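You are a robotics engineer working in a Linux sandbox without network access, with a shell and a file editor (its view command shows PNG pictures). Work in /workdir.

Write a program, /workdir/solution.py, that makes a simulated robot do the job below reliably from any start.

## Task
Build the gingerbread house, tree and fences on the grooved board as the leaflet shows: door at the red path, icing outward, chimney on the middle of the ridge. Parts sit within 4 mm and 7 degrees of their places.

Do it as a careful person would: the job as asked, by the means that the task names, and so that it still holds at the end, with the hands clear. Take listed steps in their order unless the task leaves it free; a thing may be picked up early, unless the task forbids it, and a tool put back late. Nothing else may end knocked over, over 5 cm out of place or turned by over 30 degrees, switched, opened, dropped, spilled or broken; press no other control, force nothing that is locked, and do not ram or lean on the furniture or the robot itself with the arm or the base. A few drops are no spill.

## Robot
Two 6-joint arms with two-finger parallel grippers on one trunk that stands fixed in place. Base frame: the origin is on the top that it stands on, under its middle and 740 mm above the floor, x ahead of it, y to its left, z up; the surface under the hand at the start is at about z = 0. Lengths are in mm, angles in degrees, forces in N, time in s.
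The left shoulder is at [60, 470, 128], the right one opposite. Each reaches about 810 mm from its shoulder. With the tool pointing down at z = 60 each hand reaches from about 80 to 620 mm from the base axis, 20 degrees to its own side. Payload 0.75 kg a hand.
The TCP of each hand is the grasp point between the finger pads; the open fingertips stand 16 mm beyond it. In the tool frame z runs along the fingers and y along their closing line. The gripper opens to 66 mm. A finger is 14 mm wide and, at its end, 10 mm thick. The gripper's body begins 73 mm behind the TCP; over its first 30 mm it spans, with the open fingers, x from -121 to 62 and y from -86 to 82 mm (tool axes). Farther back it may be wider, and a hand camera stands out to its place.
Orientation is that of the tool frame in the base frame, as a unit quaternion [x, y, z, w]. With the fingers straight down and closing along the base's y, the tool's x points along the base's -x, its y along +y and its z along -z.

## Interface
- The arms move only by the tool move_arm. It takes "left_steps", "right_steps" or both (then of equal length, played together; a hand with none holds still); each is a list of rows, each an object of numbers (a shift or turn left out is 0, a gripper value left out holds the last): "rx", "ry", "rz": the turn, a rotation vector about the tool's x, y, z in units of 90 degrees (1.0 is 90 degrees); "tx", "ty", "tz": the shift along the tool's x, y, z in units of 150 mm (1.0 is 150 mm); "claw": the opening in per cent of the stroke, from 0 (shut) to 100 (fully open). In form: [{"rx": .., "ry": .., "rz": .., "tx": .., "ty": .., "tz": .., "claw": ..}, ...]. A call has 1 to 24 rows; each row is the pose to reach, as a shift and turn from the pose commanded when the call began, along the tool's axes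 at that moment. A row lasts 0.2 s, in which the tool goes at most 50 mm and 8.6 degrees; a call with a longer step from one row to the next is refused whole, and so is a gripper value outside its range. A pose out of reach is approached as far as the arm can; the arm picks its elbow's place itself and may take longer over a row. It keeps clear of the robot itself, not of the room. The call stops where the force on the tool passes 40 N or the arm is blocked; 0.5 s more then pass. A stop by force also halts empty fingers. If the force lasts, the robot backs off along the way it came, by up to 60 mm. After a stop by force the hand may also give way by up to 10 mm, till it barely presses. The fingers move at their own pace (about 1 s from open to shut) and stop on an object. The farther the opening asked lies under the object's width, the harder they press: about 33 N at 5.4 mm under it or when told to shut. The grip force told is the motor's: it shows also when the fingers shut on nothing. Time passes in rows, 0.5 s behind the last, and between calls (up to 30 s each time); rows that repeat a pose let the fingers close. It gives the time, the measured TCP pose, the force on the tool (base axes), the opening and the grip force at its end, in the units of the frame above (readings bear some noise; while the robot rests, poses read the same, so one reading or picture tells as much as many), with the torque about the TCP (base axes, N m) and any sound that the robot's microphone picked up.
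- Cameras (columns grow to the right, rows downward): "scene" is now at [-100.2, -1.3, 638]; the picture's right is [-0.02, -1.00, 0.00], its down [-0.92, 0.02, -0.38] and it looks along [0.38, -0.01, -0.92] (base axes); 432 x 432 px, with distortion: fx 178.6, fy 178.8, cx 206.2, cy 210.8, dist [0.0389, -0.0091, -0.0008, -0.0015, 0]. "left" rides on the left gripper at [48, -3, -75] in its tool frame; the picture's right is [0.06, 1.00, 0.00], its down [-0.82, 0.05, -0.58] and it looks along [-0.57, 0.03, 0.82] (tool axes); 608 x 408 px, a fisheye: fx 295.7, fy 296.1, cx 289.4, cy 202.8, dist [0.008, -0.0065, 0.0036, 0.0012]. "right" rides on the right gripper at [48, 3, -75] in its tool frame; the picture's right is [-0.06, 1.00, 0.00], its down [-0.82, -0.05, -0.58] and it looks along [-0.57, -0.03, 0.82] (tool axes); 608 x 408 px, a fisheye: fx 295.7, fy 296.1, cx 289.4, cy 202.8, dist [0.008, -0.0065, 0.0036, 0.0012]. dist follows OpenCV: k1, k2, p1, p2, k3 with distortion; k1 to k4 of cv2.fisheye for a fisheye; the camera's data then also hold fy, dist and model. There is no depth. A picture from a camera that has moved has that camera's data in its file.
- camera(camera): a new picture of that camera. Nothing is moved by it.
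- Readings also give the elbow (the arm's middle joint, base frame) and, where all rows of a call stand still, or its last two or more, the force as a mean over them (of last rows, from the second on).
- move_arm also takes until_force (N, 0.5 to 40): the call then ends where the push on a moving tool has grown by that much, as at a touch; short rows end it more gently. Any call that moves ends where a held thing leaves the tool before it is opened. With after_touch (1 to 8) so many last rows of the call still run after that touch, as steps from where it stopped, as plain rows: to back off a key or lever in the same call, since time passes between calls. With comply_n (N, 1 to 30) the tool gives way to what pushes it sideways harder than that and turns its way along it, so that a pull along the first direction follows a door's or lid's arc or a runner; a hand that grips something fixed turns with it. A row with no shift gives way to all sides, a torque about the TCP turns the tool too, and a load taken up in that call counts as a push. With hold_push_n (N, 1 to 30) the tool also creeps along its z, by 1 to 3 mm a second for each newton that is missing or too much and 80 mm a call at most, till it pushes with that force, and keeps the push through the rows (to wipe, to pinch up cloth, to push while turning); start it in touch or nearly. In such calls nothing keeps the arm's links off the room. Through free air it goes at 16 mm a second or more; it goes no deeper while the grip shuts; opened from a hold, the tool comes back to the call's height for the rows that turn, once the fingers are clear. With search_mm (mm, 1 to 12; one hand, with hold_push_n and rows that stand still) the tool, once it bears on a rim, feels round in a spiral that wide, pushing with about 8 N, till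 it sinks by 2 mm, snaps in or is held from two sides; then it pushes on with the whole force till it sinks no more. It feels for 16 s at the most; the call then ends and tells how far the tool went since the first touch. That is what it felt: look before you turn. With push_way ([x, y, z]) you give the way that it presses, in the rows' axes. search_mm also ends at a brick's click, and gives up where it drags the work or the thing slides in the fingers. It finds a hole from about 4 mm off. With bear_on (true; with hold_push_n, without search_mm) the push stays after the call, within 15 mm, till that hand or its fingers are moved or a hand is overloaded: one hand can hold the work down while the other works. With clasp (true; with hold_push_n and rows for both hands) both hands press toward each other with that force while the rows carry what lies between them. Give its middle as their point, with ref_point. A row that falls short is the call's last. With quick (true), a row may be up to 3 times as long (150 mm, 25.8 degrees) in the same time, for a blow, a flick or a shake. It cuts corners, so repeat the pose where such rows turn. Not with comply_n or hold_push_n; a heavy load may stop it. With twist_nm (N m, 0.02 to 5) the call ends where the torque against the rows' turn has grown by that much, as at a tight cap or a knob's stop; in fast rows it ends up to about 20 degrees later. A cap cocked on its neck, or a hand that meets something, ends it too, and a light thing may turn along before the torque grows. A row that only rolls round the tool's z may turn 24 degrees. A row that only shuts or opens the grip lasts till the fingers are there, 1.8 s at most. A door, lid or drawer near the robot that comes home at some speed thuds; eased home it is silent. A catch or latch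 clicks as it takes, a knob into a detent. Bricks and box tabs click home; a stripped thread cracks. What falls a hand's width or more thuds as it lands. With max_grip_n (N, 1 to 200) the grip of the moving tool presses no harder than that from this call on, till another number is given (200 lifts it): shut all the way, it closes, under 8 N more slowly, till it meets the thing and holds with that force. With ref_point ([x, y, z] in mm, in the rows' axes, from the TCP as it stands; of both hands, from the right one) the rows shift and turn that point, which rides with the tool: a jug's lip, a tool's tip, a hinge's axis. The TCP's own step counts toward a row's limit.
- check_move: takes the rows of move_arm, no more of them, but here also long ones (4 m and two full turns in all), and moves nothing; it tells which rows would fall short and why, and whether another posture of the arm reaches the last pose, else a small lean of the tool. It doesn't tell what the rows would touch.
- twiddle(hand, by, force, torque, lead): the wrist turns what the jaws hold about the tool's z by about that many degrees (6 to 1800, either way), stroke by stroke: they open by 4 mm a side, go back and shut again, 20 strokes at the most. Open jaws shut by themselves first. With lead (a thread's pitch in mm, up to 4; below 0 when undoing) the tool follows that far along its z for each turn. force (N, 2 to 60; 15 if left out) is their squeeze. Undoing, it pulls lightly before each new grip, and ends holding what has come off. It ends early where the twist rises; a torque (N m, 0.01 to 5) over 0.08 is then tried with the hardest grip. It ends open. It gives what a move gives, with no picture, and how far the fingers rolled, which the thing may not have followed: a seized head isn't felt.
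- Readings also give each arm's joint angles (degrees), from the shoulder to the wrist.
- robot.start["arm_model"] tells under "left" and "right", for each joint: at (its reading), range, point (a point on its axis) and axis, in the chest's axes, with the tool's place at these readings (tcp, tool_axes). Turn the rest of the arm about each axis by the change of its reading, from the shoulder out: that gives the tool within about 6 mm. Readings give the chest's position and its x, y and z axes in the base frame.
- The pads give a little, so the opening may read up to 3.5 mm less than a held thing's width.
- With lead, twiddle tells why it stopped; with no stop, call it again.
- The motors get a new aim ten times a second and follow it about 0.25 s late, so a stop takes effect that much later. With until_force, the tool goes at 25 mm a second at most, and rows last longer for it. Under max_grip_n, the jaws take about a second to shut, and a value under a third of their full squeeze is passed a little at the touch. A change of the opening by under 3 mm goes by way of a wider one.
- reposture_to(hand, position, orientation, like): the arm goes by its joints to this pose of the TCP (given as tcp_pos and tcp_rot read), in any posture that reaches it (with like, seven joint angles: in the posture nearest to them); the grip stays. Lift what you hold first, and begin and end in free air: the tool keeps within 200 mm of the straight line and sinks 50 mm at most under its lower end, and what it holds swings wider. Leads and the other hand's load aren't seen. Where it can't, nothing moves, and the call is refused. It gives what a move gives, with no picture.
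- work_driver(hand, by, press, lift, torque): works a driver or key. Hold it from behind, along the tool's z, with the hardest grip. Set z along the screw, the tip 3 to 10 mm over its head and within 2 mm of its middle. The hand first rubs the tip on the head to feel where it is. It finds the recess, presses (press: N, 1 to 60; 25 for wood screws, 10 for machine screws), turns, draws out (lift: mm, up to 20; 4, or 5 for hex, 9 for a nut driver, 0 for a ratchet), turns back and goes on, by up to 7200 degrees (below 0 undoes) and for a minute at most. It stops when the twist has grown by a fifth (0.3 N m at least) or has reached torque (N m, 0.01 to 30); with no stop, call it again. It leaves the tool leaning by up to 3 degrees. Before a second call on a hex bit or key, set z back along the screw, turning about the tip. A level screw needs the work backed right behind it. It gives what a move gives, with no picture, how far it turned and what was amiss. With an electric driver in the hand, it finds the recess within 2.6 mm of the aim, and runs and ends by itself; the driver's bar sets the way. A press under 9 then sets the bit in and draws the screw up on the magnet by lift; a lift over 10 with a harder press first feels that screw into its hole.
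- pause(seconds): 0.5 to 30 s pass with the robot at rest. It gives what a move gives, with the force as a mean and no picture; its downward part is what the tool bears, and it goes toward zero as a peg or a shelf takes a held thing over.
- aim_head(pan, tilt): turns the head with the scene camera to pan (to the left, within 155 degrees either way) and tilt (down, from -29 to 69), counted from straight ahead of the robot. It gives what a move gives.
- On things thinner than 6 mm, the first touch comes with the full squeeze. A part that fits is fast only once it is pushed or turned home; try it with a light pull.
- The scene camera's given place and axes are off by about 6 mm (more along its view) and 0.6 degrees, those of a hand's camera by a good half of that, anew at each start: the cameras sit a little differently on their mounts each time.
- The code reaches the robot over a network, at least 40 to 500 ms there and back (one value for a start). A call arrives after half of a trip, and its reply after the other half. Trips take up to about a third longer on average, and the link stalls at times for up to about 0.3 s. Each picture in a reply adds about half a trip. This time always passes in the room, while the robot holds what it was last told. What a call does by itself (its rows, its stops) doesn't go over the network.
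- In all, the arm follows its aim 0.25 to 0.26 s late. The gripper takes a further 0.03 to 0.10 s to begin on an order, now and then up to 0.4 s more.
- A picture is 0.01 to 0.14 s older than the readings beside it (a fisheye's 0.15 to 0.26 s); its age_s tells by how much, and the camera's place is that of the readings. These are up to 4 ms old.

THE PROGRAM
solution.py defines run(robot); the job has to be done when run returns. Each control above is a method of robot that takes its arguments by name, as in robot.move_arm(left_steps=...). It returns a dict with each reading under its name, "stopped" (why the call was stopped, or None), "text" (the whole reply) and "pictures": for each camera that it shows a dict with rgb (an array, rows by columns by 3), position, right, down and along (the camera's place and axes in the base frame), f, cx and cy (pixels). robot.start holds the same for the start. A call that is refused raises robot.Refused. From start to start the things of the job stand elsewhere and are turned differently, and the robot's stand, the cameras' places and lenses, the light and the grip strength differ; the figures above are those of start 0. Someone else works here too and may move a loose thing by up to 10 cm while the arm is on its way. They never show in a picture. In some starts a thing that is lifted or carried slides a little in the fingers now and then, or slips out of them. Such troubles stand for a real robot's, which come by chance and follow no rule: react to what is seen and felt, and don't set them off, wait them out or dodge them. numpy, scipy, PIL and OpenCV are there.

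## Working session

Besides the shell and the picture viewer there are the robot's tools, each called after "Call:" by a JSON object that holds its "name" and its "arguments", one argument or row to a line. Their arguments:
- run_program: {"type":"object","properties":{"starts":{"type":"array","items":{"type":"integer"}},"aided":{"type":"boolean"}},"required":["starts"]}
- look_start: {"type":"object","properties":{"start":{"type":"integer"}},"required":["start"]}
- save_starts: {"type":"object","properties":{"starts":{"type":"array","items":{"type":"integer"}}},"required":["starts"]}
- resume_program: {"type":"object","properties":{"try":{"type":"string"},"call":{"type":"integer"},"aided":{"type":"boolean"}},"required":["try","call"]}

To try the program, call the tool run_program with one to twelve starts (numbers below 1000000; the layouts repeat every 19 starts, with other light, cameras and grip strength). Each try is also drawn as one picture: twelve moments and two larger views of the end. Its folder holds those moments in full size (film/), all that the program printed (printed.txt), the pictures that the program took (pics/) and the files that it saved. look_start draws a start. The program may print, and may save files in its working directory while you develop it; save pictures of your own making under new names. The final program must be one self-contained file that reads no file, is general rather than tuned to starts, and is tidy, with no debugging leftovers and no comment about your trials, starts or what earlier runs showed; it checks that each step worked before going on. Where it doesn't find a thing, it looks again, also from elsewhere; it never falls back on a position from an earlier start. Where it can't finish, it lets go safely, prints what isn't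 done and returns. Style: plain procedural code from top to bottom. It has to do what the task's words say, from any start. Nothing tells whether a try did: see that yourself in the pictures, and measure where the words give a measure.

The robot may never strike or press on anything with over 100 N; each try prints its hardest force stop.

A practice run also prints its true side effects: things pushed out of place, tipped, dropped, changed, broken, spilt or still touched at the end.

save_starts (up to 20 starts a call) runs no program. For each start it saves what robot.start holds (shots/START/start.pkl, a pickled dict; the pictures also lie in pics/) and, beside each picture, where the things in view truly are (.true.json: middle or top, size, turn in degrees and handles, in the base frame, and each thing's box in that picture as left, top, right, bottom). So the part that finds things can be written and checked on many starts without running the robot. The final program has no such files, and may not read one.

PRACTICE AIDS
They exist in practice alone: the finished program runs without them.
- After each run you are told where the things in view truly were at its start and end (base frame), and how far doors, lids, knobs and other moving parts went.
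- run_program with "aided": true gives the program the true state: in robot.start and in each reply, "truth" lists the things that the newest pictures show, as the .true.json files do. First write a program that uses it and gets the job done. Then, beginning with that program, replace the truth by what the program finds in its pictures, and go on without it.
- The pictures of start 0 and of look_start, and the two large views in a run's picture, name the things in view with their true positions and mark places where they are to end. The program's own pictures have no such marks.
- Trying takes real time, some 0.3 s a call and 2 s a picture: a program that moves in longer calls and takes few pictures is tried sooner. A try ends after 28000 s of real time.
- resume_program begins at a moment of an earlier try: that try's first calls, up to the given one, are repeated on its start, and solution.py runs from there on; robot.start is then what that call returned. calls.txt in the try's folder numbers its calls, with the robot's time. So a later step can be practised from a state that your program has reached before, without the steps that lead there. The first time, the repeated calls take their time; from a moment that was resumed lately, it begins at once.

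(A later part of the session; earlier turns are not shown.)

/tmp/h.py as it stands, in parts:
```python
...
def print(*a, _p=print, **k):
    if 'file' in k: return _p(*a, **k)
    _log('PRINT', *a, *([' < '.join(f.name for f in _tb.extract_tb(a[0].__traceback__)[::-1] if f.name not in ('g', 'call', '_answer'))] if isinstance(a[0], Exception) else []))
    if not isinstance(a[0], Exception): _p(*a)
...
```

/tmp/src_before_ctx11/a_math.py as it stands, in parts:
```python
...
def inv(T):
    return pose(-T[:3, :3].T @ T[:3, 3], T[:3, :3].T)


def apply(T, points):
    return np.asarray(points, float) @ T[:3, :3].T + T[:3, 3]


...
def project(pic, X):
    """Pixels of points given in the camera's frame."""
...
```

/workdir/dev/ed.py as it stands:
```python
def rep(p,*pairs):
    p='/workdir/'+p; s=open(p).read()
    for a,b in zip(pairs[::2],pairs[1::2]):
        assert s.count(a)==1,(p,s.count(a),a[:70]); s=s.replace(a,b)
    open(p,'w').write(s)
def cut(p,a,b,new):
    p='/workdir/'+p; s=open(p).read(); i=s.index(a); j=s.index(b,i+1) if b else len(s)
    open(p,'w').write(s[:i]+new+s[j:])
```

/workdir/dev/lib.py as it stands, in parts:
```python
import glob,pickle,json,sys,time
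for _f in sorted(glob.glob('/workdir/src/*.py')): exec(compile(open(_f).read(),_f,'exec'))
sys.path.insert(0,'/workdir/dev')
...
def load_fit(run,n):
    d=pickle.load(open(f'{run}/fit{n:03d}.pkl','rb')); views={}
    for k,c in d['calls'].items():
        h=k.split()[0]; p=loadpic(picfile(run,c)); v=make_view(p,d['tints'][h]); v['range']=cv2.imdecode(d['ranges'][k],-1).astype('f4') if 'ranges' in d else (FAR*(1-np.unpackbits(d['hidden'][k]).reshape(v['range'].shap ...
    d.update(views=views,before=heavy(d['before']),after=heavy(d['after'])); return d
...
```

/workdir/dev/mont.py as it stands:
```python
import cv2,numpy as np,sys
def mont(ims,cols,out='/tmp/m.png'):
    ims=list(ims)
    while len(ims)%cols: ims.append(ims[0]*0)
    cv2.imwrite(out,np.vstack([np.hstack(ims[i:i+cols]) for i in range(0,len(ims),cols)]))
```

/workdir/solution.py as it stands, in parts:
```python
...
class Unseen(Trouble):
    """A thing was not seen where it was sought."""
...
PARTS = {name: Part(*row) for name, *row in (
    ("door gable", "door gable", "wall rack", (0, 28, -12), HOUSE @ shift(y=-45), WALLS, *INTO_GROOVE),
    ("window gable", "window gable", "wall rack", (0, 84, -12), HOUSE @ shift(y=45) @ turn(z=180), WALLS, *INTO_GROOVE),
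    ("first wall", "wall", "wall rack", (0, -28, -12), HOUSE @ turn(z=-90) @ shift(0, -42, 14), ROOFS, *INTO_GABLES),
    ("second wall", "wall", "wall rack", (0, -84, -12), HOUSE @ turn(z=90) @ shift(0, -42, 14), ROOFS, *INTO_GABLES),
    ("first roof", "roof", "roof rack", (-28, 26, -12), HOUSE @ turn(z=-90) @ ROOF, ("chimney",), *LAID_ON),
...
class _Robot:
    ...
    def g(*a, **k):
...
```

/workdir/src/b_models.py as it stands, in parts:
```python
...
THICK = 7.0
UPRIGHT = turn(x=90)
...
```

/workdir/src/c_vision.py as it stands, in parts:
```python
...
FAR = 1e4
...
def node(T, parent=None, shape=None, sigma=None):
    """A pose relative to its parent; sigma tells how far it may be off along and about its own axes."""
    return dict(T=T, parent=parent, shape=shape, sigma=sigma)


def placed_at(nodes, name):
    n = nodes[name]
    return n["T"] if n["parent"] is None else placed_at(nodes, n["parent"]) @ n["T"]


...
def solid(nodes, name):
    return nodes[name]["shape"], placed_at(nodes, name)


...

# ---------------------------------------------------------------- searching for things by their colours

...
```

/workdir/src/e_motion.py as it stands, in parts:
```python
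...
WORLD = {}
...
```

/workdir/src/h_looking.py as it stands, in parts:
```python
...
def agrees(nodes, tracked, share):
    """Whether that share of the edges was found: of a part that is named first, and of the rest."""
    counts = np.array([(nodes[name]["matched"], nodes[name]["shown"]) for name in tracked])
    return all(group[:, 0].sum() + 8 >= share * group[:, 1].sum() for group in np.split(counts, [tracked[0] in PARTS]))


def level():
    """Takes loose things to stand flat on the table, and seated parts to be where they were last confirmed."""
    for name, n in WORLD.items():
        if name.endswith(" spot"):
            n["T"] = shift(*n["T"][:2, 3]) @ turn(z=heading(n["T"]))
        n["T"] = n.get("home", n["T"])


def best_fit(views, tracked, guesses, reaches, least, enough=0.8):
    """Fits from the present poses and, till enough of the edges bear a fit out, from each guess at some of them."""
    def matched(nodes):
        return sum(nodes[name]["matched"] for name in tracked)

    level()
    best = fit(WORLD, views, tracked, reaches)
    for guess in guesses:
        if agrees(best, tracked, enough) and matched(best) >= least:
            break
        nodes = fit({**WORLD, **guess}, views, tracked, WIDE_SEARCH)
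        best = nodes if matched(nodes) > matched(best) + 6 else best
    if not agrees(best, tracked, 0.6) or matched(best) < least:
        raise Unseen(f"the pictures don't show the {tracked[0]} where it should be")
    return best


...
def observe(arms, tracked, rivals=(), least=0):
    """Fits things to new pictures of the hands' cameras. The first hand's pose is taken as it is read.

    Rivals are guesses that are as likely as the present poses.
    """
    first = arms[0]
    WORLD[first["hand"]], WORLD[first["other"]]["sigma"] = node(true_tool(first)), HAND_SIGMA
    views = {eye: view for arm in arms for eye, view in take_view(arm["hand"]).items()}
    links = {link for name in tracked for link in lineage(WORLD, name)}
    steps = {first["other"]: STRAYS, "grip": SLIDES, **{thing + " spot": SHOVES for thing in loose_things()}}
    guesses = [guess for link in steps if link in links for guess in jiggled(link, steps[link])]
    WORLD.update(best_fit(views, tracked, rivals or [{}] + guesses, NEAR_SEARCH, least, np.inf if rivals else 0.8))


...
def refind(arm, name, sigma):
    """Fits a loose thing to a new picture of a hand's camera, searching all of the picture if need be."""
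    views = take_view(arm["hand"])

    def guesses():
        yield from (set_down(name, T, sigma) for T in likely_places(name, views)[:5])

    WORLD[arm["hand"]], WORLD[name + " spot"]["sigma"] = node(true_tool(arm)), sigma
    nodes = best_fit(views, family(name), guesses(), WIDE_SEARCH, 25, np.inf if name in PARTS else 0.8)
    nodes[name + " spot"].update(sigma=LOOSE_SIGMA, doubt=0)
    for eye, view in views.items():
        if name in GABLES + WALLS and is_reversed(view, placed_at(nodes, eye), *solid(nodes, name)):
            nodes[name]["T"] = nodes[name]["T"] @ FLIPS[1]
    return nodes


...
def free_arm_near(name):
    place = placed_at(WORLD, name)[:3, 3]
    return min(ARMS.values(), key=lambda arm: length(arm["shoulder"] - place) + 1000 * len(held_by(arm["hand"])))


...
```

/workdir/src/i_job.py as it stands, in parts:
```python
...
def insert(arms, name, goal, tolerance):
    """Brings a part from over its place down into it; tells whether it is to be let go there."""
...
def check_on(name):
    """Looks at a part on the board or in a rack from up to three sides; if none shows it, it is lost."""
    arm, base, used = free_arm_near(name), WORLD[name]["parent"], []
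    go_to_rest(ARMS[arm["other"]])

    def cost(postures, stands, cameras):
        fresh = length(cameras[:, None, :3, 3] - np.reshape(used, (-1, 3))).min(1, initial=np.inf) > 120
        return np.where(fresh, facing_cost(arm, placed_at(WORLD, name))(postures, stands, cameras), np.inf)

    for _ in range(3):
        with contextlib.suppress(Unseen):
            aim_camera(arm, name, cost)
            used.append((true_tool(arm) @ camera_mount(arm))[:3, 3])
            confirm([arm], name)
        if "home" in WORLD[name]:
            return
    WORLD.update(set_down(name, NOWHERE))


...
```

View /tmp/m.png

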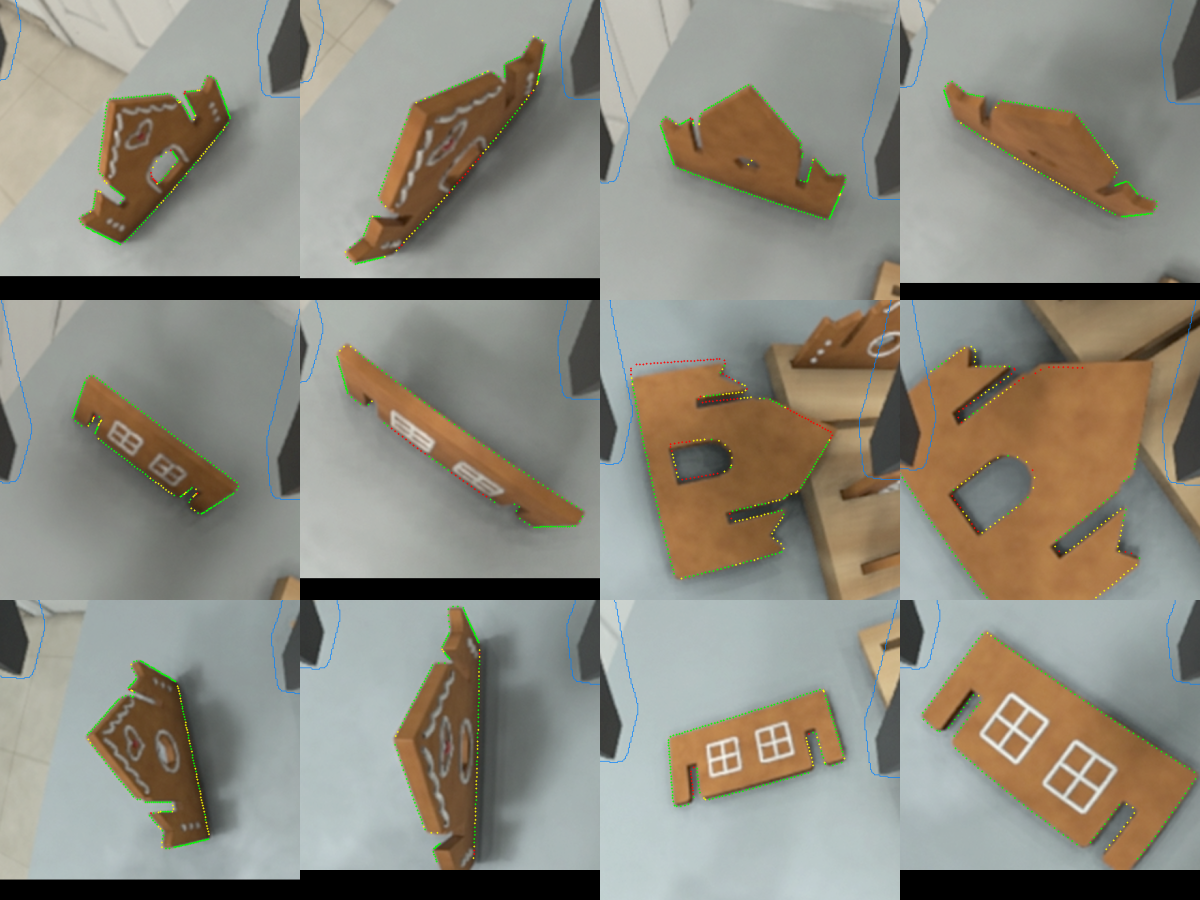

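```bash
cd /workdir; cat > /tmp/a.py <<'EOF'
exec(open('/workdir/dev/lib.py').read())
def is_reversed(view, camera, shape, T):
    slab, to_camera = shape["prisms"][0], inv(camera) @ T @ UPRIGHT
    side = np.sign(inv(to_camera)[2, 3])
    face = np.zeros(view["range"].shape, np.uint8)
    cv2.fillPoly(face, [project(view["pic"], apply(to_camera, np.insert(loop, 2, side * THICK / 2, 1))).round().astype(np.int32) for loop in slab["loops"]], 1)
    out=[]
    for k in (5,7,9):
        blue = view["rgb"][..., 2][(cv2.erode(face, np.ones((k, k))) > 0) & (view["range"] == FAR)]
        out+=[len(blue),*[round(float((blue>f*np.percentile(blue,25)).mean()),3) for f in (1.5,1.8)]] if len(blue) else [0]
    return out
for r,ns in (('221',(28,29,47,48,66,67)),('223',(31,32,55,56,74,75))):
    r='runs/032_start'+r
    for n in ns:
        d=load_fit(r,n); name=d['tracked'][0]; c,v=list(d['views'].items())[0]; N=d['after']
        print(r[-3:],n,name,is_reversed(v,placed_at(N,c),*solid(N,name)))
EOF
python3 /tmp/a.py; awk -F'[][ ]' '$2>=960 && $2<=981' runs/032_start223/log.txt | grep -v -E 'settle|viewpoints|retreat' | sed -e 's/  */ /g' | cut -c1-160; awk -F'[][ ]' '$2>=535 && $2<=570' runs/032_start221/log.txt | grep -E 'fit#|plan_carry' | sed -e 's/  */ /g' | cut -c1-200
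```

```text
221 28 door gable [4355, 0.25, 0.214, 3769, 0.258, 0.222, 3218, 0.259, 0.221]
221 29 door gable [3626, 0.329, 0.284, 3021, 0.356, 0.308, 2519, 0.352, 0.305]
221 47 window gable [4319, 0.0, 0.0, 3721, 0.0, 0.0, 3142, 0.0, 0.0]
221 48 window gable [2442, 0.0, 0.0, 1919, 0.0, 0.0, 1505, 0.0, 0.0]
221 66 first wall [2660, 0.455, 0.294, 2201, 0.412, 0.334, 1767, 0.45, 0.388]
221 67 first wall [2587, 0.298, 0.279, 2008, 0.326, 0.305, 1457, 0.372, 0.345]
223 31 door gable [11148, 0.142, 0.034, 10183, 0.139, 0.029, 9241, 0.136, 0.024]
223 32 door gable [19227, 0.0, 0.0, 17903, 0.0, 0.0, 16597, 0.0, 0.0]
223 55 window gable [4142, 0.252, 0.22, 3572, 0.239, 0.206, 3015, 0.218, 0.183]
223 56 window gable [3699, 0.338, 0.279, 3098, 0.363, 0.308, 2521, 0.354, 0.302]
223 74 first wall [5024, 0.205, 0.18, 4507, 0.232, 0.205, 4004, 0.257, 0.226]
223 75 first wall [13845, 0.158, 0.141, 12898, 0.17, 0.152, 11968, 0.183, 0.164]
[962 t3235 c1560] fit#241 OK x1 r lotr 49/58 | lower tree spot[-1.2 -0.2 0.1 -0. 0. -0.6]
[964 t3237 c1560] fit#242 OK x1 r lotr 39/52 | lower tree spot[ 0.4 -0.1 0.1 -0. 0. -0.6]
[966 t3242 c1560] set_opening right -> 0.0 reads 6.9
[967 t3244 c1560] plan_carry lower tree -> right cost 1.3 goal tcp [-13.5 0. 43.7] z [ 0.3 0. -0.9]
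[967 t3244 c1560] place right lower tree
[969 t3258 c1565] watch_place right lower tree -> 2
[971 t3258 c1578] fit#243 FAIL x14 r+l lotr 14/80 bo 222/229 doga 35/41 wiga 25/27 fiwa 7/7 sewa 9/10 firo 85/86 | board spot[-0.2 0.2 -0.2 -0.1 0. -0.2] left[-
[971 t3258 c1578] TROUBLE in place right lower tree : the pictures don't show the lower tree where it should be
[971 t3258 c1578] PRINT the pictures don't show the lower tree where it should be best_fit < best_fit < observe < place < carry_on < carry_on < build_in < persi
[971 t3258 c1578] recover lower tree
[972 t3272 c1578] set_opening right -> 0.0 reads 6.9
[977 t3283 c1597] survey -> board [336. -32.] 7 roof rack [ 374. -287.] -90 wall rack [362. 263.] -72 leaflet [ 638. -250.] -87 heap [612. 152.] 97
[977 t3283 c1597] check_grip right lower tree
[981 t3310 c1600] fit#244 FAIL x14 l+r lotr 18/76 | right[ 1.3 -0. 0.3 0. -0. 0. ] grip[ 1.9 0.4 0.3 -0.1 -1.5 0.2]
[981 t3310 c1600] TROUBLE in check_grip right lower tree : the pictures don't show the lower tree where it should be
[981 t3310 c1600] PRINT the pictures don't show the lower tree where it should be best_fit < best_fit < observe < check_grip < recover < persist
[981 t3310 c1600] SKIP lower tree
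[544 t1737 c748] fit#116 OK x1 r bo 164/188 doga 91/113 wiga 32/41 fiwa 15/17 sewa 25/26 | board spot[ 1.1 0.9 0.2 0.4 0.3 -0.1]
[546 t1748 c752] fit#117 FAIL x6 r sero 21/140 bo 148/166 doga 24/24 wiga 23/24 fiwa 0/0 sewa 2/2 | board spot[-1.6 -1.4 -0.2 0. 0.2 -0. ] second roof[ 0. 0.8 0.7 0.1 0.5 -0.8]
[548 t1755 c757] fit#118 FAIL x6 r sero 16/107 bo 71/84 doga 11/11 wiga 5/5 fiwa 12/12 sewa 44/46 | board spot[-3.3 -1.4 -0.1 0.2 0.6 0.3] second roof[ 3.5 0.1 0.1 0. -0.1 0.1]
[550 t1763 c761] fit#119 FAIL x6 r sero 22/107 bo 160/177 doga 10/13 wiga 9/10 fiwa 0/0 sewa 62/62 | board spot[-3.9 -2.8 -0.2 -0.1 0.4 0.3] second roof[ 1.3 0.4 -0.9 -1.1 -1.8 -0.4]
[552 t1771 c769] fit#120 OK x1 r rora 125/169 lotr 33/35 uptr 35/41 fife 19/21 sefe 42/57 | roof rack spot[-3.8 3.6 -6.4 -0.7 0.7 0.2]
[554 t1784 c772] fit#121 FAIL x6 r sero 9/115 rora 30/31 lotr 34/43 uptr 0/0 fife 1/3 sefe 0/0 | roof rack spot[ 2.8 -4. -0.3 -0.1 -0.1 -0.1] second roof[-1.6 1.5 1.8 1.3 -0.8 -0. ]
[556 t1789 c776] fit#122 FAIL x6 r sero 11/116 rora 92/96 lotr 16/19 uptr 67/76 fife 18/22 sefe 24/33 | roof rack spot[ 4.3 -3.9 -1.3 0.1 -0. -0.1] second roof[-0.7 -0.4 0.2 -0. 0.8 -0.2]
[558 t1795 c779] fit#123 FAIL x6 r sero 2/115 rora 92/94 lotr 69/87 uptr 7/7 fife 47/60 sefe 0/0 | roof rack spot[ 3. -3. -0.3 0.2 -0. -0.1] second roof[-0.3 0.1 0.1 -0.1 -0. 0.1]
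[562 t1808 c794] fit#124 OK x4 r sero 115/115 | second roof[ 0. -19. 0. 0. -88. 0.] second roof spot[12.5 42.1 -3.6 0.2 -0.4 -0.4]
[564 t1824 c804] fit#125 OK x6 r sero 150/155 | second roof spot[-1.2 0.2 -4.5 0. 0. -0. ]
[564 t1824 c810] plan_carry second roof -> right cost 6.2 goal tcp [ -0. -23.7 48.6] z [ 0. 1. -0.3]
[567 t1846 c810] fit#126 OK x1 r sero 125/125 | second roof spot[-0.1 -1.4 -3.7 -0. -0.1 0. ]
[569 t1849 c811] fit#127 OK x1 r sero 112/113 | second roof spot[-0.7 0.7 -3.8 -0.1 0. 0.1]
```

```bash
cd /workdir; cat > /tmp/e.py <<'EOF'
exec(open('dev/ed.py').read())
cut('src/c_vision.py','def is_reversed','# ---------------------------------------------------------------- searching',
'''def is_reversed(view, camera, shape, T):
    """Whether a gingerbread plate at T shows icing on what should be its back, or none on its front."""
    to_camera, face = inv(camera) @ T @ UPRIGHT, np.zeros(view["range"].shape, np.uint8)
    side = np.sign(inv(to_camera)[2, 3])
    loops = [apply(to_camera, np.insert(loop, 2, side * THICK / 2, 1)) for loop in shape["prisms"][0]["loops"]]
    cv2.fillPoly(face, [project(view["pic"], X).round().astype(np.int32) for X in loops], 1)
    blue = view["rgb"][..., 2][(cv2.erode(face, np.ones((7, 7))) > 0) & (view["range"] == FAR)]
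    if len(blue) < 300:
        raise Unseen("the picture doesn't show which side of a part is iced")
    return ((blue > 1.8 * np.percentile(blue, 25)).mean() > 0.07) != (side > 0)


''')
rep('src/h_looking.py',
'''def best_fit(views, tracked, guesses, reaches, least, enough=0.8):
    """Fits from the present poses and, till enough of the edges bear a fit out, from each guess at some of them."""''',
'''def best_fit(views, tracked, guesses, reaches, least, try_all):
    """Fits from the present poses and, till the edges bear a fit out well, from each guess at some of them."""''',
'        if agrees(best, tracked, enough) and matched(best) >= least:','        if agrees(best, tracked, 0.8) and matched(best) >= least and not try_all:',
'NEAR_SEARCH, least, np.inf if rivals else 0.8))','NEAR_SEARCH, least, bool(rivals)))',
'WIDE_SEARCH, 25, np.inf if name in PARTS else 0.8)','WIDE_SEARCH, 25, name in PARTS)')
rep('src/c_vision.py','    return dict(T=T, parent=parent, shape=shape, sigma=sigma)','    return dict(T=T, parent=parent, shape=shape, sigma=sigma, shown=0, matched=0)')
EOF
python3 /tmp/e.py; grep -n "def find(" -A 24 src/h_looking.py | head -5
cat > /tmp/a.py <<'EOF'
exec(open('/workdir/dev/lib.py').read())
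for r,ns in (('221',(28,29,47,48,66,67)),('223',(31,32,55,56,74,75))):
    r='runs/032_start'+r
    for n in ns:
        d=load_fit(r,n); name=d['tracked'][0]; c,v=list(d['views'].items())[0]; N=d['after']
        print(r[-3:],n,is_reversed(v,placed_at(N,c),*solid(N,name)),end='; ')
EOF
python3 /tmp/a.py
cat > dev/unused.py <<'EOF'
import ast,re,collections,builtins
s=open('/workdir/solution.py').read(); t=ast.parse(s)
names=collections.Counter(n.id for n in ast.walk(t) if isinstance(n,ast.Name) and isinstance(n.ctx,ast.Load))
top=set()
for n in t.body:
    if isinstance(n,(ast.FunctionDef,ast.ClassDef)): ds=[n.name]
    elif isinstance(n,ast.Assign): ds=[x.id for tg in n.targets for x in ast.walk(tg) if isinstance(x,ast.Name)]
    elif isinstance(n,(ast.Import,ast.ImportFrom)): ds=[a.asname or a.name for a in n.names]
    else: ds=[]
    for d in ds:
        if d in top: print('twice',d)
        top.add(d)
        if not names[d] and d!='run': print('unused',d)
for f in ast.walk(t):
    if isinstance(f,ast.FunctionDef):
        ld={n.id for n in ast.walk(f) if isinstance(n,ast.Name) and isinstance(n.ctx,ast.Load)}
        st={n.id for n in ast.walk(f) if isinstance(n,ast.Name) and isinstance(n.ctx,ast.Store)}
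        ar={a.arg for g in ast.walk(f) if isinstance(g,(ast.FunctionDef,ast.Lambda)) for a in g.args.args}|{g.name for g in ast.walk(f) if isinstance(g,(ast.FunctionDef,ast.ExceptHandler))}
        if f in t.body:
            for u in (st|{a.arg for a in f.args.args})-ld-{'_'}: print('unused in',f.name,u)
            for u in ld-st-ar-top-set(dir(builtins)): print('undefined in',f.name,u)
            for u in (st|ar)&top-{f.name}: print('shadows in',f.name,u)
print(len(s.split('\n')),'lines; longest',max(map(len,s.split('\n'))))
EOF
sh dev/mk.sh; echo; python3 dev/unused.py
```

```text
208:def find(name):
209-    """Fits a loose thing from near by: where it is believed to be, or else wherever a search of the table shows it."""
210-    def places():
211-        yield placed_at(WORLD, name)
212-        survey([name])
221 28 False; 221 29 False; 221 47 False; 221 48 False; 221 66 False; 221 67 False; 223 31 True; 223 32 True; 223 55 False; 223 56 False; 223 74 False; 223 75 False; 
shadows in surface_points level
shadows in board_model corners
shadows in cast enter
shadows in cast leave
undefined in hunt_leaflet ranges
shadows in hunt place
shadows in crowding place
shadows in cheapest place
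shadows in plan_relay place
shadows in sight_board foot
shadows in sight_board doubt
shadows in free_arm_near place
shadows in hand_over place
shadows in sink level
unused in check_on base
2215 lines; longest 120
```

```bash
cd /workdir; cat > /tmp/e.py <<'EOF'
exec(open('dev/ed.py').read())
import re
def local(path,func,old,new):
    p='/workdir/src/'+path; s=open(p).read(); i=s.index('def '+func+'('); m=re.search(r'\n\n\n',s[i:]); j=i+m.start() if m else len(s)
    body=s[i:j]; head,rest=body.split('\n',1)
    doc=re.match(r'\s*""".*?"""\n',rest,re.S); k=doc.end() if doc else 0
    sub=lambda t:re.sub(r'(?<![\w"])'+old+r'(?![\w"])',new,t)
    open(p,'w').write(s[:i]+sub(head)+'\n'+rest[:k]+sub(rest[k:])+s[j:])
local('b_models.py','board_model','corners','outline')
local('b_models.py','cast','enter','t_in'); local('b_models.py','cast','leave','t_out')
local('c_vision.py','hunt','place','spot')
for f in ('crowding','cheapest'): local('f_planning.py',f,'place','site')
local('f_planning.py','cheapest','places','sites')
local('f_planning.py','plan_relay','place','T')
local('h_looking.py','free_arm_near','place','point')
local('i_job.py','hand_over','place','T')
local('h_looking.py','sight_board','foot','ground'); local('h_looking.py','sight_board','doubt','spread')
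rep('src/h_looking.py','def level():','def straighten():','    level()\n    best','    straighten()\n    best','SIGMA))\n    level()','SIGMA))\n    straighten()')
rep('src/i_job.py','    arm, base, used = free_arm_near(name), WORLD[name]["parent"], []','    arm, used = free_arm_near(name), []')
EOF
cp -r src /tmp/src_pre_rename; python3 /tmp/e.py; diff -r /tmp/src_pre_rename src | grep '^>' | cut -c1-150; sh dev/mk.sh; python3 dev/unused.py; ls runs/030_start193 | grep -v pkl; ls runs/030_start193/film | head -30; ls runs/007_start1 | head
```

```text
>     def ring(outline, z, kind):
>         for a, b in zip(outline, outline[1:] + outline[:1]):
>         d, t_in, t_out = d[m], near[m, 2], far[m, 2]
>         on_cap = inside_outline(pr, o[:2] + d[:, :2] * t_in[:, None]) & (t_in > 0)
>         t[(s < 0) | (s > 1) | (t < np.maximum(t_in, 0)[:, None]) | (t > t_out[:, None])] = np.inf
>         result[m] = np.where(on_cap, t_in, t.min(1))
>     for spot, area in blobs(view, evidence, kind, height)[:4]:
>         near = np.flatnonzero(length(cross(evidence["rays"], spot - eye)) < 1.25 * radius + 15)
>             x, y, _ = table_points(eye, unit(spot - eye)[None], apply(stance, middle)[2])[0]
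> def crowding(site, hand, i):
>     arm, T, need = ARMS[hand], site["tools"][i], 0.8 * site["least"][i]
>     room = grasp_room(T, site["openings"][i], site["near"], need)
>     if room < need or any(link_room(points, site["cloud"][::3]) < 10 for points in pivots):
> def cheapest(hand, costs, sites, most):
>     costs, found = costs + sum(site["reach"][hand] for site in sites), []
>         for site in sites:
>             cost += crowding(site, hand, i) if cost < limit else 0
>         T = meeting(name, ARMS[giver], grasps[i], ARMS[taker], grasps[j])
>         if T is not None:
>             return [dict(cost=cost, hand=giver, grasp=grasps[i], taken=grasps[j], meeting=T)]
> def straighten():
>     straighten()
>     spread = np.linalg.inv(spot["information"] + 1e-3 * np.eye(6)) + np.diag([0.4] * 3 + [0.1] * 3) ** 2
>                              np.linalg.cholesky(np.linalg.inv(to_board @ spread @ to_board.T)).T))
>     ground, misfit = adjust(list(ARMS.values()), shift(*board[:2, 3]) @ turn(z=heading(board)))
>     WORLD.update(set_down("board", ground @ shift(z=20)), **{hand: node(true_tool(a)) for hand, a in ARMS.items()})
>     point = placed_at(WORLD, name)[:3, 3]
>     return min(ARMS.values(), key=lambda arm: length(arm["shoulder"] - point) + 1000 * len(held_by(arm["hand"])))
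>     straighten()
> def hand_over(giver, name, grasp, T):
>     travel(giver, reach_for(giver, T @ inv(in_hand(name))))
>     arm, used = free_arm_near(name), []
undefined in hunt_leaflet ranges
2215 lines; longest 120
calls.txt
film
film.png
log.txt
pics
printed.txt
solution.py
00_0s.png
01_63s.png
02_114s.png
03_168s.png
04_226s.png
05_326s.png
06_459s.png
07_641s.png
08_881s.png
09_1033s.png
10_1212s.png
11_1277s.png
calls.txt
film.png
log.pkl
printed.txt
solution.py
```

```bash
cd /workdir; sh dev/mk.sh; python3 - <<'EOF'
s=open('solution.py').read().rstrip()+'\n'; open('solution.py','w').write(s)
EOF
cat > dev/mk.sh <<'EOF'
cd /workdir; (for f in src/*.py; do cat $f; echo; echo; done; [ -n "$1" ] && cat $1) | python3 -c "import sys; print(sys.stdin.read().rstrip())" > solution.py
EOF
sh dev/mk.sh; grep -c -E "_log|pickle|open\(" solution.py; tail -5 solution.py; cp -r src /tmp/src_unaided1; md5sum solution.py
```

```text
0
        print(trouble)
        with contextlib.suppress(Trouble, robot.Refused):
            give_up()
    undone = [name for name in PARTS if not is_home(name)]
    print("Not done: " + ", ".join(undone) if undone else "All parts are in their places.")
8477965ea926519c3219d82e17a7a77c  solution.py
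```

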